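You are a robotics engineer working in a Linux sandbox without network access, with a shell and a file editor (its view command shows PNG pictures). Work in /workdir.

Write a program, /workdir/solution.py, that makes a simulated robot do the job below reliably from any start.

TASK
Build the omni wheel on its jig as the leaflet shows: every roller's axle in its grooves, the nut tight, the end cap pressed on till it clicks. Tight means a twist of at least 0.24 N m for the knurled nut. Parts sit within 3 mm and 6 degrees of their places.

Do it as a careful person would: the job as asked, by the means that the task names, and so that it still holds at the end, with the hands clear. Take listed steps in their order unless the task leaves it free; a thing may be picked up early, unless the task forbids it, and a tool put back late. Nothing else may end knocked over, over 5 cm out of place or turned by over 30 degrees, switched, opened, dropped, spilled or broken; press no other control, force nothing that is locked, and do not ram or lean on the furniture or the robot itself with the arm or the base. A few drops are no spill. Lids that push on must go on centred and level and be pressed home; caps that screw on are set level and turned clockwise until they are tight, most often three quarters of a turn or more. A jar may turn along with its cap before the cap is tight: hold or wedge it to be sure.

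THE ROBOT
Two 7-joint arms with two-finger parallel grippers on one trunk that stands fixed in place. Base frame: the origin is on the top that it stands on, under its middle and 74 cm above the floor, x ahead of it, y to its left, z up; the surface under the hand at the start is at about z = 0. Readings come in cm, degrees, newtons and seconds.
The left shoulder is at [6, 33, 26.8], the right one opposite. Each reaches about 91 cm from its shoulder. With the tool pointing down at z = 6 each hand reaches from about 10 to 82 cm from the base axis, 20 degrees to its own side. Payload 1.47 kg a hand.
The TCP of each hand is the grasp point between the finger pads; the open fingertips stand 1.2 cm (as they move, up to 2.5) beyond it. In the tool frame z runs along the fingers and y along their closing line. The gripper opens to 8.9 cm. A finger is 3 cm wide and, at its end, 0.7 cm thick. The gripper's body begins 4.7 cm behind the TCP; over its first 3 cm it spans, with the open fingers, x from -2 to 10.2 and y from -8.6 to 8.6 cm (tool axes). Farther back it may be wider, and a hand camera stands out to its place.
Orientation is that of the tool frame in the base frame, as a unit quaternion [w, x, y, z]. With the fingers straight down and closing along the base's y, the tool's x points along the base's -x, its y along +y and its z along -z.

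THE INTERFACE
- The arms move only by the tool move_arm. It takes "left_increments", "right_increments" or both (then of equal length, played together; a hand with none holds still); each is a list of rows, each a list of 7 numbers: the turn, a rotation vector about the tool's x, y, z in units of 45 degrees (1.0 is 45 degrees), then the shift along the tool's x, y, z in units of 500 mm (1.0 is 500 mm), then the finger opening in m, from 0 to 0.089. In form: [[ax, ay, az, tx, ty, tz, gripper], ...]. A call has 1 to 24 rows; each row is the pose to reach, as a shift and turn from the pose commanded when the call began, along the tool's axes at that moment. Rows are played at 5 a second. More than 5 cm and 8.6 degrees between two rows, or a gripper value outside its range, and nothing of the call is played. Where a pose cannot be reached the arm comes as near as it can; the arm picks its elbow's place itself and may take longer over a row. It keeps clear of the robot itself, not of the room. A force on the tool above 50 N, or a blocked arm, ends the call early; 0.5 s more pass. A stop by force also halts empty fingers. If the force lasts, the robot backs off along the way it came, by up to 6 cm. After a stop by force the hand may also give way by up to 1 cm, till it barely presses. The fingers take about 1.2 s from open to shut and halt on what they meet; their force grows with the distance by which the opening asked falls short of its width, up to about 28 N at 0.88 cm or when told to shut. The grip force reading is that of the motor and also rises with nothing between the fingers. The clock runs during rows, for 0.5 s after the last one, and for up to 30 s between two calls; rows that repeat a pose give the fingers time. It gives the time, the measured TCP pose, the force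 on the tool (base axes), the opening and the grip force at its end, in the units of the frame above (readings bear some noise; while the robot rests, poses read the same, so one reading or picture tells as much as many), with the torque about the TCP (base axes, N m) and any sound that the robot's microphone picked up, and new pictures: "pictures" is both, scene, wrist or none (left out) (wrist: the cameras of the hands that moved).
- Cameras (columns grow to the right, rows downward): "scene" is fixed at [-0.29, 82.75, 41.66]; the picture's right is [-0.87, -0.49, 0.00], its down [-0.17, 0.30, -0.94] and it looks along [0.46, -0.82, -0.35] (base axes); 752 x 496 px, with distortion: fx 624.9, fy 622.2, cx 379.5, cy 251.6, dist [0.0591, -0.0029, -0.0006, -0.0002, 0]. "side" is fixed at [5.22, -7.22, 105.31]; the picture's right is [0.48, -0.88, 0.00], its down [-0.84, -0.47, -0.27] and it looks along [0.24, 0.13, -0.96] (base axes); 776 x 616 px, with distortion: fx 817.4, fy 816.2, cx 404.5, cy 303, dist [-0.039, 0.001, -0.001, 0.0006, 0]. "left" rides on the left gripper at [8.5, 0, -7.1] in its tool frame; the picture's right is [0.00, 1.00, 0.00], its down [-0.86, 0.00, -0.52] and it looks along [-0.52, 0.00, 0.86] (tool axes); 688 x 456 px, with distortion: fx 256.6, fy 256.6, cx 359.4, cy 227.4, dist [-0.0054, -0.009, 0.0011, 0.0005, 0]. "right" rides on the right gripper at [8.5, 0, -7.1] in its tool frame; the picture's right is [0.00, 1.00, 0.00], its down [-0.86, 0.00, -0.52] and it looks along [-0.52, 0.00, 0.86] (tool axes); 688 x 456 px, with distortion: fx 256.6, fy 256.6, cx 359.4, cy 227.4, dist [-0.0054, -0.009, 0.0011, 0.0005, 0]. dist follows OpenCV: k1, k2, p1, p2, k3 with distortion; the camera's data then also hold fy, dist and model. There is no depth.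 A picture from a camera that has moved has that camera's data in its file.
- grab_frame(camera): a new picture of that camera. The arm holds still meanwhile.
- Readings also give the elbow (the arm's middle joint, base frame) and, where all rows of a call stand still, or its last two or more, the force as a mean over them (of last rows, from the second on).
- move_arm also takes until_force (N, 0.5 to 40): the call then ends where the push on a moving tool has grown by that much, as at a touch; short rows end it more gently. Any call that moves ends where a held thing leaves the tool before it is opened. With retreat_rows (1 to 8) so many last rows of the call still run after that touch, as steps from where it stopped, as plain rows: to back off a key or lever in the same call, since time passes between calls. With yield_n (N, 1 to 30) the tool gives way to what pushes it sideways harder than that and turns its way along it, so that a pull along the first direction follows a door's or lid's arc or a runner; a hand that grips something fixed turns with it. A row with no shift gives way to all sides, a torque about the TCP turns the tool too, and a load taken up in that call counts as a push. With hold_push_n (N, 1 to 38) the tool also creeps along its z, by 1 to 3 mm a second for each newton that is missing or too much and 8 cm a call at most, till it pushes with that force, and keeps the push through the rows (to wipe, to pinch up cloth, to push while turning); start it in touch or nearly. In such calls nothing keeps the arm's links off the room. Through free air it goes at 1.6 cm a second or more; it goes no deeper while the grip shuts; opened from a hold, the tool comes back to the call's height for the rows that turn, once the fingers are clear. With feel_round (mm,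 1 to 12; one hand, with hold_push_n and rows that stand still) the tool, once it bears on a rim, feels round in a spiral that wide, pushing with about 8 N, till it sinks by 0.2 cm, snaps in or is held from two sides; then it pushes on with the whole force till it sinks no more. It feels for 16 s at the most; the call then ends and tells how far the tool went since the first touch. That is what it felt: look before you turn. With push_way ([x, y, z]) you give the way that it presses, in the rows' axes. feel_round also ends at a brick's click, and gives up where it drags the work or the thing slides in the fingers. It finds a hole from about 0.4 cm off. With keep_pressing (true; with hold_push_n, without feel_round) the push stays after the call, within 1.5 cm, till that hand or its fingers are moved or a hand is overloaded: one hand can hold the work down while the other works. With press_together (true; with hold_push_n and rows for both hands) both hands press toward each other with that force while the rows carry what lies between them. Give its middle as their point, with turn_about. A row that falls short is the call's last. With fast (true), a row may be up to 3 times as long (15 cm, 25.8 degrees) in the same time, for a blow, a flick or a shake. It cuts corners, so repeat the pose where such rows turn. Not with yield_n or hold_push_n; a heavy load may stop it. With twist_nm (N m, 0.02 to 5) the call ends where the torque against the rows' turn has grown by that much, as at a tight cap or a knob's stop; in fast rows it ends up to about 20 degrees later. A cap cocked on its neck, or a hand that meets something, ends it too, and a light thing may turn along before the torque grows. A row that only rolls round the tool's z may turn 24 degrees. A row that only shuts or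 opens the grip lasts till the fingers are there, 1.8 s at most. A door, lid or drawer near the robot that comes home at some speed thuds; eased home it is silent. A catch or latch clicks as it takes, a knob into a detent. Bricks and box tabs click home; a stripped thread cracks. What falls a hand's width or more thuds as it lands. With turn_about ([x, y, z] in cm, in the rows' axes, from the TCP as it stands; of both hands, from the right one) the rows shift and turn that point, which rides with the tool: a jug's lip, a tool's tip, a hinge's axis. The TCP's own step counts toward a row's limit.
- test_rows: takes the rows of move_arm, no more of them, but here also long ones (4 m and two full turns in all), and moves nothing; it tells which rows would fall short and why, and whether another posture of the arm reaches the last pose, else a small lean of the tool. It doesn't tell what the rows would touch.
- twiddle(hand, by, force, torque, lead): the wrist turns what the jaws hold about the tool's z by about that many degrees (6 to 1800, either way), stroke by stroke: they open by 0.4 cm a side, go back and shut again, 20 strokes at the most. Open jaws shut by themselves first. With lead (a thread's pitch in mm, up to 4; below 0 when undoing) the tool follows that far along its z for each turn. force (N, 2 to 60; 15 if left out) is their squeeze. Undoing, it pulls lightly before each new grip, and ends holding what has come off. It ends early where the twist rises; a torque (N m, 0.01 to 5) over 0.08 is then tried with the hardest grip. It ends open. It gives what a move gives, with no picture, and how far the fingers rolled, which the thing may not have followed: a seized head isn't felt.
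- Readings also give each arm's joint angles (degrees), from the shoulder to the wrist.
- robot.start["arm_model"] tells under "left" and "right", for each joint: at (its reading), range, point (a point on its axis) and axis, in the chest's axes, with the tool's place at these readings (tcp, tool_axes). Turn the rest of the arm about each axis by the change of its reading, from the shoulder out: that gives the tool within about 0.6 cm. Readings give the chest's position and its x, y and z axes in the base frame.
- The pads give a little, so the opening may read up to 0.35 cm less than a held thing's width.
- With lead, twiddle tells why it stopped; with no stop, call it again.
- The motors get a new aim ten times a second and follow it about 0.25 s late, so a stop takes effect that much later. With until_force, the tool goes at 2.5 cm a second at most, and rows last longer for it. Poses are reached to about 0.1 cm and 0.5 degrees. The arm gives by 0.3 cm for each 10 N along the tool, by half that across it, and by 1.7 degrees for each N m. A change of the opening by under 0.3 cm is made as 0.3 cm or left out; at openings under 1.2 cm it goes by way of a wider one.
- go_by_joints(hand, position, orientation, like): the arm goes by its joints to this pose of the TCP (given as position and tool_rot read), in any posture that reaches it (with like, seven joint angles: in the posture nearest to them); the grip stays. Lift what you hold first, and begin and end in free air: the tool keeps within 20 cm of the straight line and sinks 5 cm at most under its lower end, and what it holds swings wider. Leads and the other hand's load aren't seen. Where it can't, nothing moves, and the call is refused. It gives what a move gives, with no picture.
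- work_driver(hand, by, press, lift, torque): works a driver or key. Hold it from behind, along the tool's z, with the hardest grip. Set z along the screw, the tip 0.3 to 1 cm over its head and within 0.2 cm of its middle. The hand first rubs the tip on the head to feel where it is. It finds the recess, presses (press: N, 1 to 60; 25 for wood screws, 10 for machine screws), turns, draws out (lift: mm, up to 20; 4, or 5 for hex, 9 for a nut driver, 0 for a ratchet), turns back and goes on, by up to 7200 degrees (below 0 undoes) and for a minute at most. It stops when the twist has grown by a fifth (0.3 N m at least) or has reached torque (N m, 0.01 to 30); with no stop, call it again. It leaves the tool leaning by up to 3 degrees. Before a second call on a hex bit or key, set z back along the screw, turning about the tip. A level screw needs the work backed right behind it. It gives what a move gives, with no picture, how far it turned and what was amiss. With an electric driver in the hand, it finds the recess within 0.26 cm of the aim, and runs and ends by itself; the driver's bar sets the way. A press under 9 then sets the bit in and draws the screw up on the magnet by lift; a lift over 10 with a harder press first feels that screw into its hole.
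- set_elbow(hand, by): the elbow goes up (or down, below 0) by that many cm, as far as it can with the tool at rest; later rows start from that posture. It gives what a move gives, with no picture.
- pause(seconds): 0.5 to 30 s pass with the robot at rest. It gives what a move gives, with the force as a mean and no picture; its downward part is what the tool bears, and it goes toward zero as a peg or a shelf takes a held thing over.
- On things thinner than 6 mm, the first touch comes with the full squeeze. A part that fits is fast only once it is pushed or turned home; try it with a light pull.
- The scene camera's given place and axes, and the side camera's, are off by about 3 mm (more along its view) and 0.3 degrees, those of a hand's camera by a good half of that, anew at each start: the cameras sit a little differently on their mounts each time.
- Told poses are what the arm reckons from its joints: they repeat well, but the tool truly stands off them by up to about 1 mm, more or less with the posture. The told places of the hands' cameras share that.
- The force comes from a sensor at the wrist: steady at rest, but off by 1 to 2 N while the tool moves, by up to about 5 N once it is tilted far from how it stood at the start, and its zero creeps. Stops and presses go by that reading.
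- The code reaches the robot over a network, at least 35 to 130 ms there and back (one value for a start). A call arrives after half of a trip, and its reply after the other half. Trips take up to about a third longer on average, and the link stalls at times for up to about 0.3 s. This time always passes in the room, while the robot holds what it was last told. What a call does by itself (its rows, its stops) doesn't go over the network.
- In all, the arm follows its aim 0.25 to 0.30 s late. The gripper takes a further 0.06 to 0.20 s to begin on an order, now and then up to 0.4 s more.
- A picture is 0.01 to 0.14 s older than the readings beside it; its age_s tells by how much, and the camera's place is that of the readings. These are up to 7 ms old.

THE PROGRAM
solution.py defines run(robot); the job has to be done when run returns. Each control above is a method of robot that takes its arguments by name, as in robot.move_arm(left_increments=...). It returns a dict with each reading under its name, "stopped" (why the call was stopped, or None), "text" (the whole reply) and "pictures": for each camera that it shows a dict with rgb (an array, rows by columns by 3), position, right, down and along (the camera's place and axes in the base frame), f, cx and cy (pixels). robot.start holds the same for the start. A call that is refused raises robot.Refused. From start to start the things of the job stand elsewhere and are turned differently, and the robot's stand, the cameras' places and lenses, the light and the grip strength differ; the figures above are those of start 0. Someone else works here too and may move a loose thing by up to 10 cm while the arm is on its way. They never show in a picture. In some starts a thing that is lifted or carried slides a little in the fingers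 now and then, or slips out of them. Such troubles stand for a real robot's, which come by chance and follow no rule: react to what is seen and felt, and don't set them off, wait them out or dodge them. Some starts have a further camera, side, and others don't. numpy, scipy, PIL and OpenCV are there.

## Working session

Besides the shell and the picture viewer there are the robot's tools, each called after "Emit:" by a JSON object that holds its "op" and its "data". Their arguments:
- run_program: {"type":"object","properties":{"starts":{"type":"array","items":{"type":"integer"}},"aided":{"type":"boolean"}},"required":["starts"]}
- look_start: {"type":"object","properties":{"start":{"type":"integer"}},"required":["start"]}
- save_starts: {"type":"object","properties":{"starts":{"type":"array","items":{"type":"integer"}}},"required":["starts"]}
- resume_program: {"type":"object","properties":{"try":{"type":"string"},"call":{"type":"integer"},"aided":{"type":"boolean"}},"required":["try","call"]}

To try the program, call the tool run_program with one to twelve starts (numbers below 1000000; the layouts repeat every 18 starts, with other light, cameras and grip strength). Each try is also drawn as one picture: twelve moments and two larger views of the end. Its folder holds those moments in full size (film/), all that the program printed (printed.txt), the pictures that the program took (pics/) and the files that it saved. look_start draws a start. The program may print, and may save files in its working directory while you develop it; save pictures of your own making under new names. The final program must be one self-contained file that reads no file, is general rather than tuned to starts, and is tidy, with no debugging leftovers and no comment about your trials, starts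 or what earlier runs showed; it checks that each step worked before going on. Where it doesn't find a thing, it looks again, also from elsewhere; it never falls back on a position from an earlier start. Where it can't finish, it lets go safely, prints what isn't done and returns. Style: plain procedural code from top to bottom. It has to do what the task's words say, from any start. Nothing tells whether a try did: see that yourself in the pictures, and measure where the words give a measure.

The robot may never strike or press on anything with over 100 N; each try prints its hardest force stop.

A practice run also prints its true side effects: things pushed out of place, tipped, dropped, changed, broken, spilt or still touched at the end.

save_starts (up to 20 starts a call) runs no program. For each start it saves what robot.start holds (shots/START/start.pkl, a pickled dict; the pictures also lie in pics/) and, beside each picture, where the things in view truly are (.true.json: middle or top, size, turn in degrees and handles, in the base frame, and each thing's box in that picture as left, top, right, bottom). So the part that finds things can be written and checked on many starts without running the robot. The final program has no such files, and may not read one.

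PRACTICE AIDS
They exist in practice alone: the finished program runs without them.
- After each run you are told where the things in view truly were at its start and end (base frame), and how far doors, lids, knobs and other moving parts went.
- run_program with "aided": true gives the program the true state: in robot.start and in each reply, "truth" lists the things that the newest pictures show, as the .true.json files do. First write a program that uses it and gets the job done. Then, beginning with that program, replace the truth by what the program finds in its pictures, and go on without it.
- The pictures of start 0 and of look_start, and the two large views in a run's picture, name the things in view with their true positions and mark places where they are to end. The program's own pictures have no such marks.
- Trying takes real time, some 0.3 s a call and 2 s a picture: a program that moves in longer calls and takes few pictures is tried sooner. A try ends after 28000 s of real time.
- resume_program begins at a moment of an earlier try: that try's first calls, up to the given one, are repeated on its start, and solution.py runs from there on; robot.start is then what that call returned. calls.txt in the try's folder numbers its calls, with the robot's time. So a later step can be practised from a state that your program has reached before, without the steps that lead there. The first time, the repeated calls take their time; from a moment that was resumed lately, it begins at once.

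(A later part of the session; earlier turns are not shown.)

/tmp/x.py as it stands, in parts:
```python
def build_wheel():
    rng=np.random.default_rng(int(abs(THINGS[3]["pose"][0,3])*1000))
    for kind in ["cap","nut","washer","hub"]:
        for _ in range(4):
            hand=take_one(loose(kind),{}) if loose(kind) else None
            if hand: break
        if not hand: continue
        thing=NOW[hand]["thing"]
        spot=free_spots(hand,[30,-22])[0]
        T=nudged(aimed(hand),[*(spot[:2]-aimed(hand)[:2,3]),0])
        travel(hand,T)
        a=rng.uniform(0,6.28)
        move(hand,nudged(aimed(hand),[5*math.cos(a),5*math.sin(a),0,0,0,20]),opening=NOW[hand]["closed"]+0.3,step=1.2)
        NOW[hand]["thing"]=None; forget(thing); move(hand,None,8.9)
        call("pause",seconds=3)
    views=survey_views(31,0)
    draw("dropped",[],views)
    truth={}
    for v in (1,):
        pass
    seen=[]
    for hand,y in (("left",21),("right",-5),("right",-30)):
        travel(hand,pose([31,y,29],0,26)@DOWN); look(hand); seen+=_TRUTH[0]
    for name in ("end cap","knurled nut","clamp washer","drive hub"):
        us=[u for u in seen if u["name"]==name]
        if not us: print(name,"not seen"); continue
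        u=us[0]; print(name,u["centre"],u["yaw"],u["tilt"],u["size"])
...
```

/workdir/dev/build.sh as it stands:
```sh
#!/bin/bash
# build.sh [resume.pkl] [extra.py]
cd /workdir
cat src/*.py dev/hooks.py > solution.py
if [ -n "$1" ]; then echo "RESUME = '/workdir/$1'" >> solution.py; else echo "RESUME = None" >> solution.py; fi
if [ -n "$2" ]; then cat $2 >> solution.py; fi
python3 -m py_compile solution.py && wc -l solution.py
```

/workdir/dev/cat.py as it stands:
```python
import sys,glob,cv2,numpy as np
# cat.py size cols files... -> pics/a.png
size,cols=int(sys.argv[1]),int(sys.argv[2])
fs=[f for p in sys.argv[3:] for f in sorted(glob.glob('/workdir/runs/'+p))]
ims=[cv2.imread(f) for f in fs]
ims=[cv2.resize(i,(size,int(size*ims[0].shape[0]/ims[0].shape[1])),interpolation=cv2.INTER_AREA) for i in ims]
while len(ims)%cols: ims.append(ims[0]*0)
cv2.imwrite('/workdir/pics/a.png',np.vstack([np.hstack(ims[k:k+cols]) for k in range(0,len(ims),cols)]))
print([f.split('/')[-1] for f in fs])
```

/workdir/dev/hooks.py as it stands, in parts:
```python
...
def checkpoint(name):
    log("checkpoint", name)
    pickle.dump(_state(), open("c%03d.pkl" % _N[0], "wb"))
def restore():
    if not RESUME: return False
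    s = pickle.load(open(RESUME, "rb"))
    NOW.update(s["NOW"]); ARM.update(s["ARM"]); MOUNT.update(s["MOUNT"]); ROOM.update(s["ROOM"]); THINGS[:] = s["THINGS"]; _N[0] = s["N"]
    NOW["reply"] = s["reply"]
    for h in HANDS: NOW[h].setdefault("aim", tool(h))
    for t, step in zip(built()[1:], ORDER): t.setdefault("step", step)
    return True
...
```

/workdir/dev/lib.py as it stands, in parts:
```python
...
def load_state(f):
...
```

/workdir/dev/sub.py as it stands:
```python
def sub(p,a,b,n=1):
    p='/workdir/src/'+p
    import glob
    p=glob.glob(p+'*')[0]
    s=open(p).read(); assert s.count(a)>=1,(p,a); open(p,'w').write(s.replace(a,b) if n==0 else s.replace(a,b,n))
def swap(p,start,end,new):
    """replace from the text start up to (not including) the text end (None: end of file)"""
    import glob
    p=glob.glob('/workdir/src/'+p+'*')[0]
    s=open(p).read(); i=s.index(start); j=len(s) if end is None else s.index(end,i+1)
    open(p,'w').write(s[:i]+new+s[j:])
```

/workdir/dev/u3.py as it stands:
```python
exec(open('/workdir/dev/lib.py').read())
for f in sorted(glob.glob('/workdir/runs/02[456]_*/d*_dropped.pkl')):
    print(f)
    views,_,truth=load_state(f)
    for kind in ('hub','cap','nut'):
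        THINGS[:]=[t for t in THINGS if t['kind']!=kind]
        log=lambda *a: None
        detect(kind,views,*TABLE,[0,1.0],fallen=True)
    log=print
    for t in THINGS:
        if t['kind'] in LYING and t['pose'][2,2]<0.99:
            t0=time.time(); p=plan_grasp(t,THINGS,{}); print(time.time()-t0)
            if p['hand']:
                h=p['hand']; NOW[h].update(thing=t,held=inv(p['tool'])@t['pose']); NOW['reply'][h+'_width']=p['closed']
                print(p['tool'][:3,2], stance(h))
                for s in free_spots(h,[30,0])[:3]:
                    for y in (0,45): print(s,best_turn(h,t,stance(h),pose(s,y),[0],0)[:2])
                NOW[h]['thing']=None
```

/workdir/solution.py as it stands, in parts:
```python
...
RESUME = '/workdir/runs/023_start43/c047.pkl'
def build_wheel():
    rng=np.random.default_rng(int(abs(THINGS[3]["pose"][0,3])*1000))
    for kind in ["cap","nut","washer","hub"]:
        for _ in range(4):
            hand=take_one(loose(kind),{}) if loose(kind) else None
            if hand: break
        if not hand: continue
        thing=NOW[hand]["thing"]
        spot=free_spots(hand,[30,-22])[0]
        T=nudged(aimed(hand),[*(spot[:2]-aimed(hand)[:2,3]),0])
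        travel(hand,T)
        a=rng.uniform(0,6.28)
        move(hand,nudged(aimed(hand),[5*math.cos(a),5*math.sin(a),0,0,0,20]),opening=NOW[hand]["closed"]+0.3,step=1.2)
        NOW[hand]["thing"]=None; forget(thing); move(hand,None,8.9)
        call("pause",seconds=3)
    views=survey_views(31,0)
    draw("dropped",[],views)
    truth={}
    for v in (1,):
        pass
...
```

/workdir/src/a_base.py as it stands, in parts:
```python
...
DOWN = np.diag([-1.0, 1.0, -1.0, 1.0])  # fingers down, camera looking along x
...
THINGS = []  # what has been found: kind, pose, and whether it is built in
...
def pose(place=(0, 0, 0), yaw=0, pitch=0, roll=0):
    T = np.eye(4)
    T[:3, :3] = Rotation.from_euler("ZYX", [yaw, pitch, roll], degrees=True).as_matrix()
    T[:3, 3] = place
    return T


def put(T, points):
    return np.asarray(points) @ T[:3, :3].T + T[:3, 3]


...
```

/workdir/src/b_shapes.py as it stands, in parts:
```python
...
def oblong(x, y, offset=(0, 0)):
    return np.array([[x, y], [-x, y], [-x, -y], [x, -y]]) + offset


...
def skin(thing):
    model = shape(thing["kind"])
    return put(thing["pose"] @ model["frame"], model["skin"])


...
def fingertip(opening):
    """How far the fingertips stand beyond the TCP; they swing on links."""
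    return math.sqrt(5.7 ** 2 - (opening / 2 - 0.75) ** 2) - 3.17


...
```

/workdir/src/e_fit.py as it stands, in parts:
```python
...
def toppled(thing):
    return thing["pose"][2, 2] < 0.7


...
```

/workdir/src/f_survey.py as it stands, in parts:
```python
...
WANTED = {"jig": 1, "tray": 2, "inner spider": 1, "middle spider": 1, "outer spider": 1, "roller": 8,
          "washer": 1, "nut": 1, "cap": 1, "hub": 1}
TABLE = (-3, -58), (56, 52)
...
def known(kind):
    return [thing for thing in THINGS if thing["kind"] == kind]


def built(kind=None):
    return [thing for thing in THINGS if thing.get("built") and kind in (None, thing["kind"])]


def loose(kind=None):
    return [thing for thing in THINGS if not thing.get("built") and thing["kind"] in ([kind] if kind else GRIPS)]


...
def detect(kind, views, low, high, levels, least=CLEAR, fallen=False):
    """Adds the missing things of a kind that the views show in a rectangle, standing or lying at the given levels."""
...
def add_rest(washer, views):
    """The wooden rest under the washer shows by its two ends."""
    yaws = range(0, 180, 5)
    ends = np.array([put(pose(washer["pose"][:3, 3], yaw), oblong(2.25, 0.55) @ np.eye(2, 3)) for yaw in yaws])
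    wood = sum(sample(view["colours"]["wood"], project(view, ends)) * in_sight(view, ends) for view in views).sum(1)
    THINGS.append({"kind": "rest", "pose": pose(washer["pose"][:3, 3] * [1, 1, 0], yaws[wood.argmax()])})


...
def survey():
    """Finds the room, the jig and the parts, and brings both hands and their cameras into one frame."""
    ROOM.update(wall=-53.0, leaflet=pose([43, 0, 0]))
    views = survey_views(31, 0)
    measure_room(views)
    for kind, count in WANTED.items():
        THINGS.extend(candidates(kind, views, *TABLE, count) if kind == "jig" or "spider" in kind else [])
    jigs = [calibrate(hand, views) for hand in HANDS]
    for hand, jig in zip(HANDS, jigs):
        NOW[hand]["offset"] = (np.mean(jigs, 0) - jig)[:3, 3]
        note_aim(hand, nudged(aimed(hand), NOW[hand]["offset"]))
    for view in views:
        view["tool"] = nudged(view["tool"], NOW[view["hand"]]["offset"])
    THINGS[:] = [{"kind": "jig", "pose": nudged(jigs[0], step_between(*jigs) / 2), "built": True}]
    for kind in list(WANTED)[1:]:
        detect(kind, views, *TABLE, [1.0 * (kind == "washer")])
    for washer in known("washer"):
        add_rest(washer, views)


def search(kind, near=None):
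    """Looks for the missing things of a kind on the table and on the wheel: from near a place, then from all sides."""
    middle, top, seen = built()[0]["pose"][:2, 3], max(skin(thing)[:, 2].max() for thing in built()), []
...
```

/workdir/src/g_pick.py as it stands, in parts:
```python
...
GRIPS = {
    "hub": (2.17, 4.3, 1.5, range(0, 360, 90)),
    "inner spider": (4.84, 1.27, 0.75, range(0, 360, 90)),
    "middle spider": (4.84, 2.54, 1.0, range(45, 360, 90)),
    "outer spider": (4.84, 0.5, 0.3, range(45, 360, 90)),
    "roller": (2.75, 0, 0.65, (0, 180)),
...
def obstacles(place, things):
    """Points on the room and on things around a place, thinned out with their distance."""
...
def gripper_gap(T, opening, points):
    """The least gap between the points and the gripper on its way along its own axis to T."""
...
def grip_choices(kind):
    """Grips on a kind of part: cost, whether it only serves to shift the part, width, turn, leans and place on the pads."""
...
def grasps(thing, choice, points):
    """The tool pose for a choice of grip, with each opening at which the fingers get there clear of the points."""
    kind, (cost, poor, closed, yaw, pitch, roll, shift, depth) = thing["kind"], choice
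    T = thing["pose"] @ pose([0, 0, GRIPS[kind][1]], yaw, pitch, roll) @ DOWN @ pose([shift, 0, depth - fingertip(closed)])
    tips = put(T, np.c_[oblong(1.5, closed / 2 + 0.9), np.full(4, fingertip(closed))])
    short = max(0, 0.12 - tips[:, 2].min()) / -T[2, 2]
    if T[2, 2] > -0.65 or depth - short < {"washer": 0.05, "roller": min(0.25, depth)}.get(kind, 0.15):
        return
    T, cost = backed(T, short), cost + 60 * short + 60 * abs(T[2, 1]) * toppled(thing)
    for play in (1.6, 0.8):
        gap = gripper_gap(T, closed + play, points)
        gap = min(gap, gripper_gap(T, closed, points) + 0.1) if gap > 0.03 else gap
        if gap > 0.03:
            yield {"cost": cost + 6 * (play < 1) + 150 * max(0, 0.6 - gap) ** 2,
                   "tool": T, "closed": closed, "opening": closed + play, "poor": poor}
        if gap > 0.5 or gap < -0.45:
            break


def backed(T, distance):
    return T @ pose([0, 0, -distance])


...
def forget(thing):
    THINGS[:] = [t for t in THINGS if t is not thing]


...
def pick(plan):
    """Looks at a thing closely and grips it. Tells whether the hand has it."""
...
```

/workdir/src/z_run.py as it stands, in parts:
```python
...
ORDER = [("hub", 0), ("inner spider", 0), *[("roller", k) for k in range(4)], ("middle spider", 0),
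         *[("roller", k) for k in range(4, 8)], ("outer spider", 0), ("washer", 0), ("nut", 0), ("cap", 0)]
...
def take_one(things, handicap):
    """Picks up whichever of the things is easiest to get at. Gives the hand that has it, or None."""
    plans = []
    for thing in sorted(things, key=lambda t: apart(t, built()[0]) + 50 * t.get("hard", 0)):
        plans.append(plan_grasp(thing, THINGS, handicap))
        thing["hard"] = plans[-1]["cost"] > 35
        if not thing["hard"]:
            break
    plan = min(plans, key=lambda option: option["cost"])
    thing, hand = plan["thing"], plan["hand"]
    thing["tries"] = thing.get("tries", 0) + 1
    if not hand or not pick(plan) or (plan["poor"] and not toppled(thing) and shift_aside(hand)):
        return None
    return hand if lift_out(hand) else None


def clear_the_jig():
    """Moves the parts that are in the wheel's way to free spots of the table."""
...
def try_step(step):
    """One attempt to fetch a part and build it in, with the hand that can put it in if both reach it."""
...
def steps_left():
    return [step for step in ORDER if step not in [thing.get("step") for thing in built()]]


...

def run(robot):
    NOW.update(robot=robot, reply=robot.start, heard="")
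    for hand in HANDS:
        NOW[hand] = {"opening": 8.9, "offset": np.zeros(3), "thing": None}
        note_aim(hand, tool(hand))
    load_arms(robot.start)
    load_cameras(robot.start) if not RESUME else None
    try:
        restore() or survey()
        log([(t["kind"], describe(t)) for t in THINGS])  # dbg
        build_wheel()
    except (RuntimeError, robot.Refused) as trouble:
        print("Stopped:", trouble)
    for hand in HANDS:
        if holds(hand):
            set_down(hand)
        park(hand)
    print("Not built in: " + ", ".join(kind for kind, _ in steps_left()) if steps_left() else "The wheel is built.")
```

```bash
cd /workdir && cat > dev/u4.py <<'EOF'
exec(open('/workdir/dev/lib.py').read())
for f in sorted(glob.glob('/workdir/runs/02[46]_*/d*_dropped.pkl')):
    views,_,truth=load_state(f)
    log=lambda *a: None
    THINGS[:]=[t for t in THINGS if t['kind']!='hub']
    detect('hub',views,*TABLE,[0],fallen=True)
    t=THINGS[-1]; print(t['pose'])
    pts=obstacles(t['pose'][:3,3],THINGS[:-1])
    for ch in sorted(grip_choices('hub')):
        cost, poor, closed, yaw, pitch, roll, shift, depth=ch
        T = t["pose"] @ pose([0, 0, 4.3], yaw, pitch, roll) @ DOWN @ pose([shift, 0, depth - fingertip(closed)])
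        if T[2,2]<-0.6:
            tips = put(T, np.c_[oblong(1.5, closed / 2 + 0.9), np.full(4, fingertip(closed))])
            short = max(0, 0.12 - tips[:, 2].min()) / -T[2, 2]
            print(ch,T[2,:3],short,gripper_gap(backed(T,short),3,pts),gripper_gap(backed(T,short),2.2,pts))
EOF
python3 dev/u4.py; python3 dev/cat.py 500 4 '02[46]*/d*_hub?.jpg'
```

```text
[[ -0.62  -0.53   0.58  32.62]
 [  0.59   0.18   0.79 -16.48]
 [ -0.52   0.83   0.2    2.24]
 [  0.     0.     0.     1.  ]]
(53.5, True, 2.17, 90, 45, 0, 0, 1.5) [-0.45  0.52 -0.73] 0.0 -0.5253277301788328 -0.4422149896621703
(53.5, True, 2.17, 270, -45, 0, 0, 1.5) [ 0.45 -0.52 -0.73] 0.0 -0.5253277301788328 -0.4422149896621703
(56.5, True, 2.17, 90, 55, 0, 0, 0.7) [-0.31  0.52 -0.8 ] 0.0 -0.4545156679295963 -0.3885816574096683
(56.5, True, 2.17, 270, -55, 0, 0, 0.7) [ 0.31 -0.52 -0.8 ] 0.0 -0.4545156679295963 -0.3885816574096683
(58.599999999999994, True, 2.17, 90, 62, 0, 0, 0.7) [-0.21  0.52 -0.83] 0.0 -0.332441183104462 -0.37124296058698336
(58.599999999999994, True, 2.17, 270, -62, 0, 0, 0.7) [ 0.21 -0.52 -0.83] 0.0 -0.332441183104462 -0.37124296058698336
(61.0, True, 2.17, 90, 70, 0, 0, 0.7) [-0.1   0.52 -0.85] 0.0 -0.20858165740966772 -0.22190797328948975
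(61.0, True, 2.17, 270, -70, 0, 0, 0.7) [ 0.1  -0.52 -0.85] 0.0 -0.20858165740966772 -0.22190797328948975
(67.0, True, 2.17, 90, 45, 0, 0.9, 1.5) [-0.45  0.52 -0.73] 0.28873115193029036 -0.580411108508057 -0.6030569314956669
(67.0, True, 2.17, 270, -45, 0, -0.9, 1.5) [ 0.45 -0.52 -0.73] 0.28873115193029036 -0.580411108508057 -0.6030569314956669
[[  0.19  -0.98  -0.1   32.83]
 [ -0.17  -0.13   0.98 -15.48]
 [ -0.97  -0.17  -0.19   2.37]
 [  0.     0.     0.     1.  ]]
(56.5, True, 2.17, 0, -55, 0, 0, 0.7) [ 0.71 -0.17 -0.68] 0.6758692255461682 -0.35236999511718725 -0.19888395786285407
(56.5, True, 2.17, 180, 55, 0, 0, 0.7) [-0.71  0.17 -0.68] 0.6758692255461688 -0.35236999511718725 -0.19888395786285407
(58.599999999999994, True, 2.17, 0, -62, 0, 0, 0.7) [ 0.62 -0.17 -0.76] 0.5047838399178927 -0.357181758880615 -0.21520919322967536
(58.599999999999994, True, 2.17, 180, 62, 0, 0, 0.7) [-0.62  0.17 -0.76] 0.5047838399178927 -0.357181758880615 -0.21520919322967536
(61.0, True, 2.17, 0, -70, 0, 0, 0.7) [ 0.51 -0.17 -0.84] 0.32327100682762244 -0.357181758880615 -0.2873241901397705
(61.0, True, 2.17, 180, 70, 0, 0, 0.7) [-0.51  0.17 -0.84] 0.32327100682762294 -0.357181758880615 -0.2873241901397705
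['d148_hub0.jpg', 'd148_hub1.jpg', 'd145_hub0.jpg', 'd145_hub1.jpg']
```

View /workdir/pics/a.png

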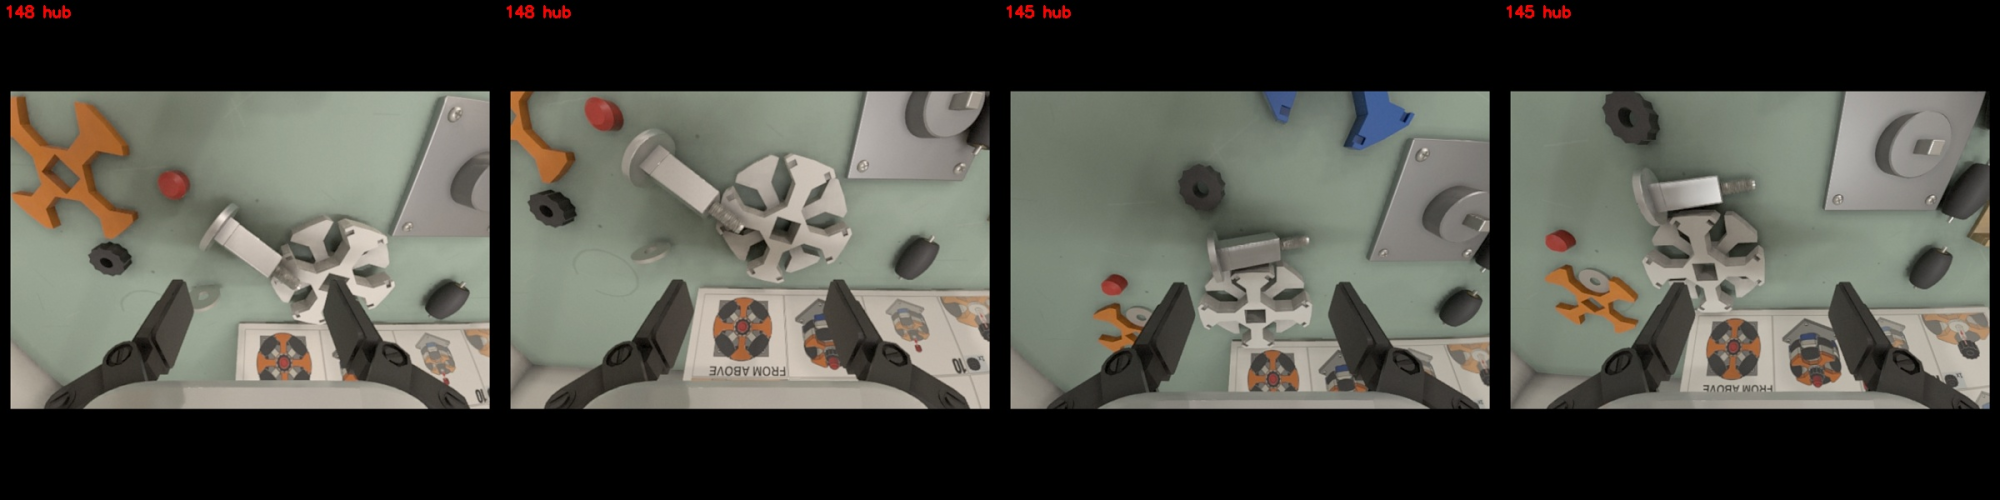

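```bash
cd /workdir && cat > /tmp/e.py <<'EOF'
exec(open('/workdir/dev/sub.py').read())
sub('g_', '''    T = thing["pose"] @ pose([0, 0, GRIPS[kind][1]], yaw, pitch, roll)''', '''    height = 2.7 if kind == "hub" and toppled(thing) else GRIPS[kind][1]
    T = thing["pose"] @ pose([0, 0, height], yaw, pitch, roll)''')
sub('z_', '''    if not hand or not pick(plan) or''', '''    if not hand:
        tree = cKDTree(skin(thing))
        gaps = [(tree.query(skin(t))[0].min(), k) for k, t in enumerate(loose()) if t is not thing]
        if gaps and min(gaps)[0] < 2:
            loose()[min(gaps)[1]]["in the way"] = True
    if not hand or not pick(plan) or''')
EOF
python3 /tmp/e.py; python3 dev/u3.py; grep -n "checkpoint\|dropped" runs/024_start46/log.txt | tail -3; tail -3 runs/024_start46/calls.txt runs/026_start43/calls.txt runs/025_start48/calls.txt; ls runs/02[456]*/d*_{hub,dropped}.pkl
```

```text
/workdir/runs/024_start46/d117_dropped.pkl
plan hub (32.60 -16.46 2.23 y-18.0 t78.7) cost 97 right (array([-1.5, -0. ,  3.7]), array([180.,  55.,  -0.]), 3.77, 'POOR')
0.740563154220581
[ 0.08 -0.59 -0.81] [[ 0.74 -0.    0.67 -2.56]
 [-0.   -1.    0.   -0.  ]
 [ 0.67 -0.   -0.74  3.75]
 [ 0.    0.    0.    1.  ]]
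[ 28. -11.   0.] (np.float64(7.427976910973316), np.float64(2.0))
[ 28. -11.   0.] (np.float64(8.482593313471199), np.float64(2.0))
[ 35. -17.   0.] (np.float64(6.955757133116512), np.float64(2.0))
[ 35. -17.   0.] (np.float64(8.836244340088072), np.float64(1.9830026124107594))
[ 39. -18.   0.] (np.float64(7.242400470665762), np.float64(2.0))
[ 39. -18.   0.] (np.float64(8.02221823591708), np.float64(2.0))
/workdir/runs/025_start48/d114_dropped.pkl
plan cap (-1.81 22.27 0.82 y83.4 t81.0) cost 400 None None
0.5656945705413818
plan nut (40.80 -28.41 0.44 y3.6 t16.2) cost 54 right (array([0. , 0. , 2.9]), array([165.,   0.,   0.]), 5.06, '')
0.3612980842590332
[-0.24 -0.14 -0.96] [[ 0.97 -0.26 -0.    0.  ]
 [-0.26 -0.97 -0.    0.  ]
 [-0.    0.   -1.    2.95]
 [ 0.    0.    0.    1.  ]]
[19. -5.  0.] (np.float64(5.741129816978993), np.float64(2.0))
[19. -5.  0.] (np.float64(5.741129816978981), np.float64(2.0))
[ 29. -13.   0.] (np.float64(5.019699999810359), np.float64(1.8284594093636697))
[ 29. -13.   0.] (np.float64(5.019699999810361), np.float64(1.8284594093636697))
[43.  2.  0.] (np.float64(4.362496028490088), np.float64(2.0))
[43.  2.  0.] (np.float64(4.362496028490089), np.float64(2.0))
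/workdir/runs/026_start43/d114_dropped.pkl
plan hub (32.83 -15.48 2.40 y-42.4 t101.3) cost 400 None None
0.024285554885864258
runs/024_start46/d117_dropped.pkl
runs/024_start46/d148_hub.pkl
runs/025_start48/d114_dropped.pkl
runs/025_start48/d139_hub.pkl
runs/026_start43/d114_dropped.pkl
runs/026_start43/d145_hub.pkltail: option used in invalid context -- 3
```

```bash
cd /workdir && cat > /tmp/e.py <<'EOF'
exec(open('/workdir/dev/sub.py').read())
swap('z_', 'def build_wheel', 'def run(', '''def build_wheel():
    attempts = dict.fromkeys(ORDER, 0)
    while steps_left():
        step = steps_left()[0]
        kind = step[0]
        checkpoint("step%d" % len(built()))  # dbg
        attempts[step] += 1
        if attempts[step] > 12:
            raise RuntimeError(f"the {kind} could not be built in")
        for thing in loose(kind) if attempts[step] % 5 == 0 else []:
            forget(thing)
        if len(known(kind)) < WANTED[kind] and not search(kind) and not loose(kind):
            raise RuntimeError(f"the {kind} is not to be found")
        clear_the_jig()
        if loose(kind):
            try_step(step)


''')
sub('f_', '''    for washer in known("washer"):
        add_rest(washer, views)
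''', '''    for washer in known("washer"):
        add_rest(washer, views)
    for kind in GRIPS:
        if len(known(kind)) < WANTED[kind]:
            search(kind)
''')
s=open('/workdir/dev/hooks.py').read()
s=s.replace('s = pickle.load(open(RESUME, "rb"))','s = pickle.load(open(RESUME, "rb")); s = s.get("state", s)')
open('/workdir/dev/hooks.py','w').write(s)
EOF
python3 /tmp/e.py; tail -n 2 runs/024_start46/calls.txt | cut -c1-150; sed -n '140,150p' runs/024_start46/calls.txt | cut -c1-100; cp /tmp/x.py dev/x_drop.py
echo 'ORDER[:] = ORDER[:1]' > /tmp/x.py; dev/build.sh runs/024_start46/d148_hub.pkl /tmp/x.py
```

```text
149 278.3 s move_arm
150 285.1 s go_by_joints
140 264.1 s grab_frame
141 265.4 s move_arm
142 265.5 s grab_frame
143 267.0 s move_arm
144 273.9 s go_by_joints
145 275.3 s move_arm
146 275.4 s grab_frame
147 276.7 s move_arm
148 276.8 s grab_frame
149 278.3 s move_arm
150 285.1 s go_by_joints
1697 solution.py
```

Emit:
{"op": "resume_program", "data": {"try": "024_start46", "call": 148, "aided": true}}

```text
start 46: the program ran to its end; ended at 447 s after 88 calls; force stops 0; side effects: none; picture: runs/027_start46/film.png
truly, at the start (base frame, cm): drive hub middle [9.1, 11.0, 4.5], turned 2.0 degrees; inner spider middle [16.3, -8.3, 0.8], turned -73.0 degrees; middle spider middle [38.3, -6.1, 1.5], turned -109.0 degrees; outer spider middle [28.7, -29.1, 0.5], turned -147.0 degrees; clamp washer middle [44.2, 27.1, 1.2], turned -90.0 degrees; roller middle [23.2, 30.2, 2.0], turned -89.0 degrees; roller middle [17.3, 3.5, 1.4], turned -78.0 degrees; roller middle [42.8, 9.6, 1.4], turned -102.0 degrees; roller middle [23.3, 16.4, 2.0], turned -89.0 degrees; roller middle [29.3, 10.0, 2.2], turned -105.0 degrees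; roller middle [34.5, 28.1, 2.0], turned -86.0 degrees; roller middle [34.9, 23.5, 2.0], turned -86.0 degrees; roller middle [35.2, 18.9, 2.0], turned -86.0 degrees; knurled nut middle [14.1, 17.8, 0.7], turned 16.0 degrees; end cap middle [36.4, 11.8, 0.8], turned 70.0 degrees; roller holder middle [34.7, 25.8, 1.1], turned -86.0 degrees
truly, at the end (base frame, cm): drive hub middle [29.0, 5.5, 7.3], turned -90.0 degrees; inner spider middle [16.3, -8.3, 0.8], turned -73.0 degrees; middle spider middle [38.7, -5.3, 1.5], turned -108.0 degrees; outer spider middle [28.7, -29.1, 0.5], turned -147.0 degrees; clamp washer middle [41.5, -19.2, 1.8], turned -84.0 degrees; roller middle [23.2, 30.2, 2.0], turned -89.0 degrees; roller middle [17.3, 3.5, 1.4], turned -78.0 degrees; roller middle [42.8, 9.6, 1.4], turned -102.0 degrees; roller middle [23.3, 16.4, 2.0], turned -89.0 degrees; roller middle [27.2, -11.0, 1.4], turned -93.0 degrees; roller middle [34.5, 28.1, 2.0], turned -86.0 degrees; roller middle [34.9, 23.5, 2.0], turned -86.0 degrees; roller middle [35.2, 18.9, 2.0], turned -86.0 degrees; knurled nut middle [37.1, -28.5, 0.7], turned -3.0 degrees; end cap middle [29.7, -20.0, 0.8], turned 77.0 degrees; roller holder middle [34.7, 25.8, 1.1], turned -86.0 degrees
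The wheel is built.
```

```bash
cd /workdir && python3 dev/ev.py 027_start46 0 999 | grep -v "detect" | cut -c1-170; ls runs/027_start46 | grep jpg | tr '\n' ' '
```

```text
== 027_start46
148 [('jig', '(28.92 5.50 -0.00 y0.1 t0.0)'), ('tray', '(23.19 23.25 0.00 y90.7 t0.0)'), ('tray', '(34.61 25.75 0.00 y94.2 t0.0)'), ('inner spider', '(16.21 -8.30 -0.00 y
163 plan middle spider (38.22 -6.12 -0.00 y71.4 t0.0) cost 10 right (([-0. , 0. , 3.8]), ([45., 0., 0.]), 6.44, '')
163 plan middle spider (38.22 -6.12 -0.00 y71.4 t0.0) cost 10 right (([-0. , 0. , 3.8]), ([45., 0., 0.]), 6.44, '')
163 in the way? middle spider (38.22 -6.12 -0.00 y71.4 t0.0) 10 10
163 plan roller (23.27 16.37 1.92 y-0.3 t-0.5) cost 28 right (([-0. , 0.4, 1.8]), ([180., 0., 12.]), 3.55, '')
163 plan roller (23.27 16.37 1.92 y-0.3 t-0.5) cost 13 right (([-0. , -0. , 1.8]), ([180., 0., 0.]), 4.35, '')
163 in the way? roller (23.27 16.37 1.92 y-0.3 t-0.5) 28 13
163 plan roller (17.23 3.53 1.31 y11.9 t-3.1) cost 12 left (([0. , -0.4, 1.8]), ([-0., 0., 12.]), 4.35, '')
163 plan roller (17.23 3.53 1.31 y11.9 t-3.1) cost 10 left (([-0. , 0. , 1.8]), ([180., 0., 0.]), 4.35, '')
163 in the way? roller (17.23 3.53 1.31 y11.9 t-3.1) 12 10
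163 plan roller (42.66 9.57 1.36 y166.7 t2.8) cost 11 left (([-0. , 0. , 1.8]), ([0., 0., 0.]), 4.35, '')
163 plan roller (42.66 9.57 1.36 y166.7 t2.8) cost 8 left (([-0. , 0. , 1.8]), ([180., 0., 0.]), 4.35, '')
163 in the way? roller (42.66 9.57 1.36 y166.7 t2.8) 11 8
163 plan roller (35.10 18.93 1.94 y2.6 t5.1) cost 7 left (([0. , 0. , 1.8]), ([0., 0., 0.]), 4.35, '')
163 plan roller (35.10 18.93 1.94 y2.6 t5.1) cost 7 left (([0. , 0. , 1.8]), ([0., 0., 0.]), 4.35, '')
163 in the way? roller (35.10 18.93 1.94 y2.6 t5.1) 7 7
163 plan roller (29.20 10.05 2.13 y164.8 t-0.6) cost 65 left (([-0. , -0.9, 2.]), ([0., 0., 24.]), 4.35, '')
170 pick (29.20 10.05 2.13 y164.8 t-0.6) -> (29.28 9.99 2.15 y164.9 t1.0) merit 0.75 | true-est [0.02 0.01 0.05] dyaw 0.1 tilt 0
173 gripped F [-0.6, -0.1, 0.1] M [0.02, 0.02, 0.04] w 2.81 28.5 [-0.03 -0.05 0.02 -0.12 0.15 -0.05]
175 spot [27. -11. 1.39] cost 4
178 grip [-0.02 0.02 0.01 -0. 1.13 0.23] merit 0.57 0 | true-est [0.04 0.02 0.02] dyaw 0.1 tilt 26
180 set down [0.02 -0.05 -0. -0. -0.11 -0.11] F [0.3, -0.1, 0.3] M [-0.01, 0.04, 0.01] w 2.81
183 turn in seat left hub 0 cost 2 gap 1.75
183 turn in seat right hub 0 cost 4 gap 1.75
183 plan hub (32.59 -16.43 2.24 y-18.6 t78.9) cost 97 right (([-1.5, 0. , 3.7]), ([180., 55., -0.]), 3.77, 'POOR')
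191 pick (32.59 -16.43 2.24 y-18.6 t78.9) -> (32.73 -16.42 2.30 y-19.9 t79.0) merit 0.52 | true-est [-0.06 -0.06 -0.07] dyaw -1.1 tilt 79
194 gripped F [0.5, -0.5, 0.5] M [0.0, -0.05, 0.05] w 2.20 25.6 [0.04 -0.05 0.03 0.31 0.13 -0.25]
196 turn in seat right hub 0 cost 21 gap 0.95
196 spot [32. -16. 0.] cost 6
199 grip [-0. 0.03 -0.02 -0.06 -0.29 -0.16] merit 0.50 0 | true-est [0.02 -0.07 -0.14] dyaw -0.3 tilt 13
201 set down [0.01 0.01 0.16 0.05 0.07 0.26] F [0.2, 0.0, 0.0] M [-0.05, -0.05, 0.04] w 2.20
204 turn in seat left hub 0 cost 3 gap 1.75
204 turn in seat right hub 0 cost 1 gap 1.75
204 plan hub (32.00 -16.00 0.00 y-90.0 t0.0) cost 7 right (([0. , 0. , 5.3]), ([180., 0., 0.]), 3.77, '')
211 pick (32.00 -16.00 0.00 y-90.0 t0.0) -> (31.86 -15.62 -0.00 y-89.7 t0.0) merit 0.65 | true-est [0.04 0.02 -0.03] dyaw -1.3 tilt 0
214 gripped F [0.3, 0.3, 0.1] M [-0.02, 0.01, 0.0] w 2.20 24.3 [0.03 0.01 0.01 0.16 0. -0.11]
216 turn in seat right hub 0 cost 2 gap 1.76
219 grip [0.16 0.03 0. -0.75 3.14 -0.24] merit 0.63 0 | true-est [-0.05 -0.07 -0.05] dyaw 0.3 tilt 0
219 wheel [-0.03 -0.04 -0.] top [-0.03 -0.04 -0.]
222 grip [0. 0.01 0. -0.22 0.14 -0.7] merit 0.62 0 | true-est [0.03 -0.15 -0.03] dyaw -0.9 tilt 3
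222 wheel [0.01 -0.02 0.09] top [0.01 -0.02 0.09]
224 miss [-0.08 0.05 0.03 0.04 -0.29 -0.13]
225 lowered to 1.19 True F [-0.1, -1.0, -0.9] M [0.03, 0.04, -0.02] w 2.20
226 grip [0.01 0.02 -0.01 -0.14 -0.03 -0.57] merit 0.62 0 | true-est [-0.03 -0.06 -0.03] dyaw -1.0 tilt 3
227 push to 0.09 F [-1.1, -2.5, 4.7] M [-0.19, 0.1, -0.01] w 2.20
228 aim right [0. 0.07 0.16 0.16 -0. 0.]
228 lowered to 0.01 False F [-1.3, -2.2, 7.3] M [-0.21, 0.14, -0.03] w 2.20
229 aim right [-0.01 0.06 0.15 0.32 -0. 0.]
230 aim right [-0.07 0.04 -0.27 0.32 -0. 0.]
234 wheel [0.02 0.06 -0.06] top [0.02 0.06 -0.06]
234 placed [-0.06 -0.01 0.01 -0.21 0.05 -2.33] merit 0.63 | true-est [0.06 -0.06 -0.04] dyaw 2.2 tilt 0
   repeats: {}
d163_search0.jpg d163_search1.jpg d163_search2.jpg d163_search3.jpg d163_search4.jpg d163_search5.jpg d170_pick0.jpg d170_pick1.jpg d178_aside0.jpg d191_pick0.jpg d191_pick1.jpg d199_aside0.jpg d211_pick0.jpg d211_pick1.jpg d219_insert0.jpg d222_insert0.jpg d226_caught0.jpg d234_placed0.jpg d234_placed1.jpg 
```

```bash
cd /workdir && dev/build.sh runs/026_start43/d145_hub.pkl
```

```text
1696 solution.py
```

Emit:
{"op": "resume_program", "data": {"try": "026_start43", "call": 145, "aided": true}}

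```text
start 43: the program ran to its end; ended at 1865 s after 553 calls; force stops 0; side effects: none; picture: runs/028_start43/film.png
truly, at the start (base frame, cm): drive hub middle [39.7, 2.9, 4.5], turned 81.0 degrees; inner spider middle [18.3, -5.5, 0.8], turned -17.0 degrees; middle spider middle [40.0, -11.9, 1.5], turned -88.0 degrees; outer spider middle [47.0, -28.8, 0.5], turned -63.0 degrees; clamp washer middle [42.8, 26.4, 1.2], turned -101.0 degrees; roller middle [6.8, 15.8, 1.4], turned 111.0 degrees; roller middle [24.9, 29.8, 2.0], turned -91.0 degrees; roller middle [24.8, 25.2, 2.0], turned -91.0 degrees; roller middle [25.1, 12.8, 1.4], turned -91.0 degrees; roller middle [41.1, 13.1, 1.4], turned 82.0 degrees; roller middle [32.5, 12.8, 1.4], turned -101.0 degrees; roller middle [22.3, 10.6, 1.7], turned -93.0 degrees; roller middle [15.0, 6.0, 1.4], turned -158.0 degrees; knurled nut middle [42.2, 34.9, 0.7], turned -63.0 degrees; end cap middle [44.7, -2.6, 0.8], turned -95.0 degrees; washer rest middle [42.8, 26.4, 0.9], turned -101.0 degrees
truly, at the end (base frame, cm): drive hub middle [29.0, 5.5, 7.3], turned 87.0 degrees; inner spider middle [29.0, 5.5, 4.2], turned -3.0 degrees; middle spider middle [29.0, 5.5, 6.5], turned -93.0 degrees; outer spider middle [29.0, 5.5, 8.5], turned -93.0 degrees; clamp washer middle [29.0, 5.5, 9.1], turned -128.0 degrees; roller middle [25.7, 9.1, 7.8], turned 132.0 degrees; roller middle [25.4, 2.3, 7.8], turned -138.0 degrees; roller middle [33.9, 5.2, 4.9], turned 177.0 degrees; roller middle [29.3, 10.3, 4.9], turned 87.0 degrees; roller middle [24.2, 5.8, 4.9], turned -3.0 degrees; roller middle [28.8, 0.6, 4.9], turned -93.0 degrees; roller middle [32.7, 8.7, 7.8], turned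 42.0 degrees; roller middle [32.3, 1.9, 7.8], turned -48.0 degrees; knurled nut middle [29.0, 5.5, 10.0], turned -133.0 degrees; end cap middle [38.8, -29.8, 0.8], turned -94.0 degrees; roller holder middle [34.5, 26.0, 1.1], turned -90.0 degrees
Stopped: the nut is on the stud but doesn't run down tight
Not built in: nut, cap
```

```bash
cd /workdir && python3 dev/ev.py '028_*'; python3 dev/ev.py '028_*' 145 260 | grep -E "plan (hub|middle)|pick|set down|gripped|spot|detect hub" | cut -c1-170
```

```text
== 028_start43
308 pick (14.96 6.01 1.21 y111.5 t-0.1) -> (14.96 6.01 1.21 y111.5 t-0.1) merit 0.00 | true-est [-3.36 -7.31 0.19] dyaw -23.5 tilt 160
308 LOST roller (14.96 6.01 1.21 y111.5 t-0.1)
643 NOTE plan anew [0. 0.07 -0. -0. 0. 29.41] 2.0
   repeats: {}
160 detect hub (39.72 0.21 0.00 y-11.6 t0.0) score 1.00 merit 0.76
160 detect hub (39.71 0.21 -0.02 y-11.7 t0.1) score 0.85 merit 0.63
160 detect hub (49.09 6.19 2.55 y17.0 t100.7) score 0.92 merit 0.40
160 detect hub (47.52 -13.93 2.87 y-33.9 t70.0) score 0.92 merit 0.39
160 detect hub (49.38 5.70 2.29 y-20.5 t87.0) score 0.93 merit 0.36
160 detect hub (47.28 -13.84 2.92 y-42.8 t76.8) score 0.91 merit 0.32
160 detect hub (49.55 26.73 2.48 y9.6 t101.7) score 0.91 merit 0.27
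160 detect hub (31.94 8.89 1.00 y0.5 t0.0) score 0.67 merit 0.19
167 pick (32.46 12.80 1.30 y169.2 t-0.2) -> (32.48 12.84 1.34 y169.1 t0.8) merit 0.59 | true-est [0.02 -0.04 0.06] dyaw -0.1 tilt 0
170 gripped F [0.5, -0.8, 0.6] M [0.15, 0.07, -0.01] w 2.74 27.3 [-0.01 -0. -0.01 0.05 0.01 -0.02]
172 spot [29. -9. 1.39] cost 3
177 set down [-0.02 0.04 -0.04 -0.23 -0.22 -0.16] F [0.7, -1.1, 1.2] M [0.18, 0.08, 0.0] w 2.74
187 pick (25.07 12.70 1.56 y1.1 t-2.2) -> (25.16 12.94 1.23 y-2.6 t2.7) merit 0.68 | true-est [-0.06 -0.14 0.17] dyaw 1.6 tilt 163
190 gripped F [0.3, -1.1, 1.4] M [0.15, 0.04, 0.03] w 5.92 25.1 [-0.01 0.02 0.08 -0.05 0.05 -0.15]
195 set down [-0.02 0.02 -0.18 -0.08 0.11 -0.1] F [0.5, -0.9, 0.6] M [0.13, 0.06, 0.01] w 5.92
206 pick (22.34 10.62 1.64 y-3.3 t23.4) -> (22.35 10.55 1.76 y-5.0 t22.1) merit 0.68 | true-est [-0.05 0.05 -0.06] dyaw 1.0 tilt 22
209 gripped F [-0.3, -0.1, 0.4] M [-0.03, -0.04, 0.0] w 2.77 28.5 [0.03 0.01 0. -0.03 -0.14 -0.17]
211 spot [29. -16. 1.39] cost 8
216 set down [-0.02 0.03 -0.02 0.11 -0.13 0.01] F [0.1, 0.1, 0.2] M [-0.02, 0.0, 0.01] w 2.77
219 plan hub (39.72 0.21 0.00 y-11.6 t0.0) cost 9 right (([-0. , -0. , 5.3]), ([180., 0., 0.]), 3.77, '')
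226 pick (39.72 0.21 0.00 y-11.6 t0.0) -> (39.78 0.20 -0.00 y-10.5 t0.0) merit 0.72 | true-est [-0.08 0. -0.03] dyaw -0.5 tilt 0
229 gripped F [-0.2, -0.1, -0.2] M [-0.03, 0.0, 0.01] w 2.18 24.9 [0.01 -0.01 0.01 0.1 -0.12 0.1]
251 pick (18.24 -5.52 -0.00 y73.0 t0.0) -> (18.32 -5.63 -0.00 y73.0 t0.0) merit 0.79 | true-est [-0.02 0.03 -0.02] dyaw 0.0 tilt 0
254 gripped F [0.9, -0.6, 0.6] M [0.07, 0.14, 0.01] w 4.81 27.2 [0. -0.03 -0.01 -0.02 -0.11 0.01]
```

```bash
cd /workdir && sed -i 's/^W=190/W=int(__import__("os").environ.get("W",190))/' dev/ev.py && W=330 python3 dev/ev.py '028_*' 640 720 | grep -v "plan\|turn in seat\|wheel"
```

```text
== 028_start43
643 pick (24.21 -20.59 -0.00 y-8.1 t0.0) -> (24.22 -20.52 -0.00 y21.4 t0.0) merit 0.72 | true-est [-0.02 -0.08 0.] dyaw 0.6 tilt 180
647 pick (24.22 -20.52 -0.00 y21.4 t0.0) -> (24.23 -20.52 -0.00 y21.5 t0.0) merit 0.77 | true-est [-0.03 -0.08 0.] dyaw 0.5 tilt 180
650 gripped F [0.4, -0.9, 0.3] M [0.13, 0.06, 0.03] w 3.29 23.6 [-0.03 0.03 0.04 -0.15 0.21 -0.12]
655 grip [0.02 -0. 0. 0.22 0.34 0.39] merit 0.63 0 | true-est [0.07 0.02 0.01] dyaw 0.7 tilt 180
658 grip [-0.03 -0. 0.02 0.04 -0.03 0.34] merit 0.63 0 | true-est [0.01 -0.07 0.06] dyaw 0.5 tilt 179
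660 miss [0.03 0.02 -0.04 0.21 0.16 -0.01]
661 lowered to -0.19 False F [0.7, -0.8, 0.1] M [0.13, 0.1, 0.02] w 3.29
665 twiddle stopped=None | fingers rolled: 900.0 | strokes: 6
665 twiddled 900 None F [0.6, -1.3, 0.5] M [0.21, 0.07, 0.0] w 4.77
666 twiddle stopped=None | fingers rolled: 900.0 | strokes: 6
666 twiddled 900 None F [0.9, -0.9, 0.6] M [0.13, 0.12, 0.01] w 4.77
667 twiddle stopped=None | fingers rolled: 900.0 | strokes: 6
667 twiddled 900 None F [0.8, -1.2, 0.2] M [0.19, 0.11, 0.01] w 4.77
668 twiddle stopped=None | fingers rolled: 890.0 | strokes: 6
668 twiddled 900 None F [0.7, -1.4, 0.2] M [0.22, 0.08, 0.01] w 4.77
669 twiddle stopped=None | fingers rolled: 900.0 | strokes: 6
669 twiddled 900 None F [0.4, -0.9, 0.4] M [0.14, 0.04, 0.01] w 4.77
674 nut [-0.05 -0.02 0. -0.73 0.08 16.05] merit 0.64 | true-est [-0.01 -0.02 -0.] dyaw 30.6 tilt 180
677 twiddle stopped=it has come off its thread and is still held | fingers rolled: -310.0 | strokes: 2 | stopped: it has come off its thread and is still held
677 twiddled -360 it has come off its thread and is still held F [0.4, -1.2, -0.2] M [0.18, 0.03, 0.01] w 3.11
678 twiddle stopped=None | fingers rolled: 900.0 | strokes: 6
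678 twiddled 900 None F [0.5, -0.9, 0.1] M [0.13, 0.06, 0.01] w 4.77
679 twiddle stopped=None | fingers rolled: 850.0 | strokes: 6
679 twiddled 900 None F [0.6, -0.7, -0.1] M [0.11, 0.06, 0.0] w 4.81
680 twiddle stopped=the grip shut on nothing | fingers rolled: 0.0 | strokes: 0 | stopped: the grip shut on nothing
680 twiddled 900 the grip shut on nothing F [2.0, -0.9, 0.0] M [0.15, 0.07, 0.02] w 1.11
685 nut [-0.06 0.11 -0.13 1.35 0.54 17.03] merit 0.66 | true-est [0.03 -0.1 0.13] dyaw 29.9 tilt 180
688 twiddle stopped=it has come off its thread and is still held | fingers rolled: -170.0 | strokes: 2 | stopped: it has come off its thread and is still held
688 twiddled -360 it has come off its thread and is still held F [-0.6, -0.4, -0.6] M [0.21, 0.08, 0.01] w 3.11
689 twiddle stopped=None | fingers rolled: 900.0 | strokes: 6
689 twiddled 900 None F [0.5, -1.2, 0.1] M [0.18, 0.06, 0.01] w 4.77
690 twiddle stopped=None | fingers rolled: 890.0 | strokes: 6
690 twiddled 900 None F [0.4, -1.1, -0.2] M [0.16, 0.03, 0.02] w 4.77
691 twiddle stopped=the grip shut on nothing | fingers rolled: 132.0 | strokes: 2 | stopped: the grip shut on nothing
691 twiddled 900 the grip shut on nothing F [0.8, -0.8, 0.3] M [0.09, 0.06, 0.01] w 1.11
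696 nut [0.06 -0.07 -0.07 -0.67 -1.27 19.94] merit 0.60 | true-est [-0.05 0.02 0.07] dyaw 30.3 tilt 180
   repeats: {}
```

```bash
cd /workdir && for d in runs/023_start4[3468]; do grep -A8 "checkpoint over_nut" $d/log.txt | grep -E "lowered|twiddled|feel" | cut -c1-120; done; ls runs/023_start4[346]/*pick0.jpg | awk -F/ '{a[$2]=a[$2]" "$3} END{for(k in a) print k, substr(a[k],length(a[k])-46)}'; grep -n "pick" runs/028_start43/log.txt | tail -3 | cut -c1-60
```

```text
[578 t1044 r1112]   lowered to -0.09 False F [0.9, -0.5, 0.0] M [0.08, 0.14, 0.02] w 3.29
[582 t1111 r1219]   twiddled 900 None F [0.4, -0.7, 0.3] M [0.11, 0.05, 0.02] w 4.77
[583 t1174 r1375]   twiddled 900 None F [0.6, -0.9, 0.4] M [0.13, 0.09, 0.02] w 4.77
[584 t1237 r1514]   twiddled 900 the twist at the wrist rose to the torque asked for F [0.4, -0.9, 0.6] M [0.14, 0.05, 0
[497 t878 r989]   lowered to -0.15 False F [0.6, 0.4, 0.4] M [-0.04, 0.09, 0.01] w 3.29
[501 t936 r1104]   twiddled 900 None F [0.8, 0.5, 0.5] M [-0.07, 0.11, 0.01] w 4.80
[502 t1001 r1265]   twiddled 900 None F [0.7, 0.3, 0.6] M [-0.03, 0.1, 0.01] w 4.84
[503 t1057 r1419]   twiddled 900 the twist at the wrist rose to the torque asked for F [0.9, 0.4, 0.8] M [-0.04, 0.14, 0
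[443 t755 r851]   lowered to -0.13 False F [0.1, 0.2, -0.1] M [-0.01, 0.02, -0.01] w 3.38
[447 t822 r963]   twiddled 900 None F [0.5, -0.2, -0.3] M [0.05, 0.07, 0.0] w 5.09
[448 t885 r1094]   twiddled 900 None F [-0.1, -0.2, 0.0] M [0.04, -0.02, 0.0] w 5.05
[449 t936 r1221]   twiddled 900 the twist at the wrist rose to the torque asked for F [0.3, -0.3, -0.3] M [0.07, 0.03, 0
[531 t915 r1021]   lowered to -0.18 False F [0.2, -0.5, -0.1] M [0.18, 0.04, 0.0] w 3.39
[535 t983 r1128]   twiddled 900 None F [0.3, -0.7, 0.3] M [0.1, 0.06, 0.0] w 5.09
[536 t1045 r1271]   twiddled 900 None F [0.5, -1.0, 0.0] M [0.15, 0.08, 0.0] w 5.04
[537 t1107 r1458]   twiddled 900 the twist at the wrist rose to the torque asked for F [0.2, -0.7, -0.1] M [0.1, 0.04, 0
023_start43 pg d538_pick0.jpg d564_pick0.jpg d593_pick0.jpg
023_start44 pg d457_pick0.jpg d483_pick0.jpg d513_pick0.jpg
023_start46 pg d425_pick0.jpg d429_pick0.jpg d458_pick0.jpg
269:[602 t1089 r1297] pick (31.90 -22.01 -0.00 y-0.0 t0.0) -
291:[643 t1165 r1384] pick (24.21 -20.59 -0.00 y-8.1 t0.0) -
297:[647 t1171 r1390] pick (24.22 -20.52 -0.00 y21.4 t0.0) -
```

```bash
cd /workdir && python3 dev/cat.py 450 4 '023_start43/d564_pick0.jpg' '028_start43/d647_pick0.jpg' '023_start43/d57?_insert0.jpg' '028_start43/d65?_insert0.jpg'
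```

```text
['d564_pick0.jpg', 'd647_pick0.jpg', 'd572_insert0.jpg', 'd575_insert0.jpg', 'd655_insert0.jpg', 'd658_insert0.jpg']
```

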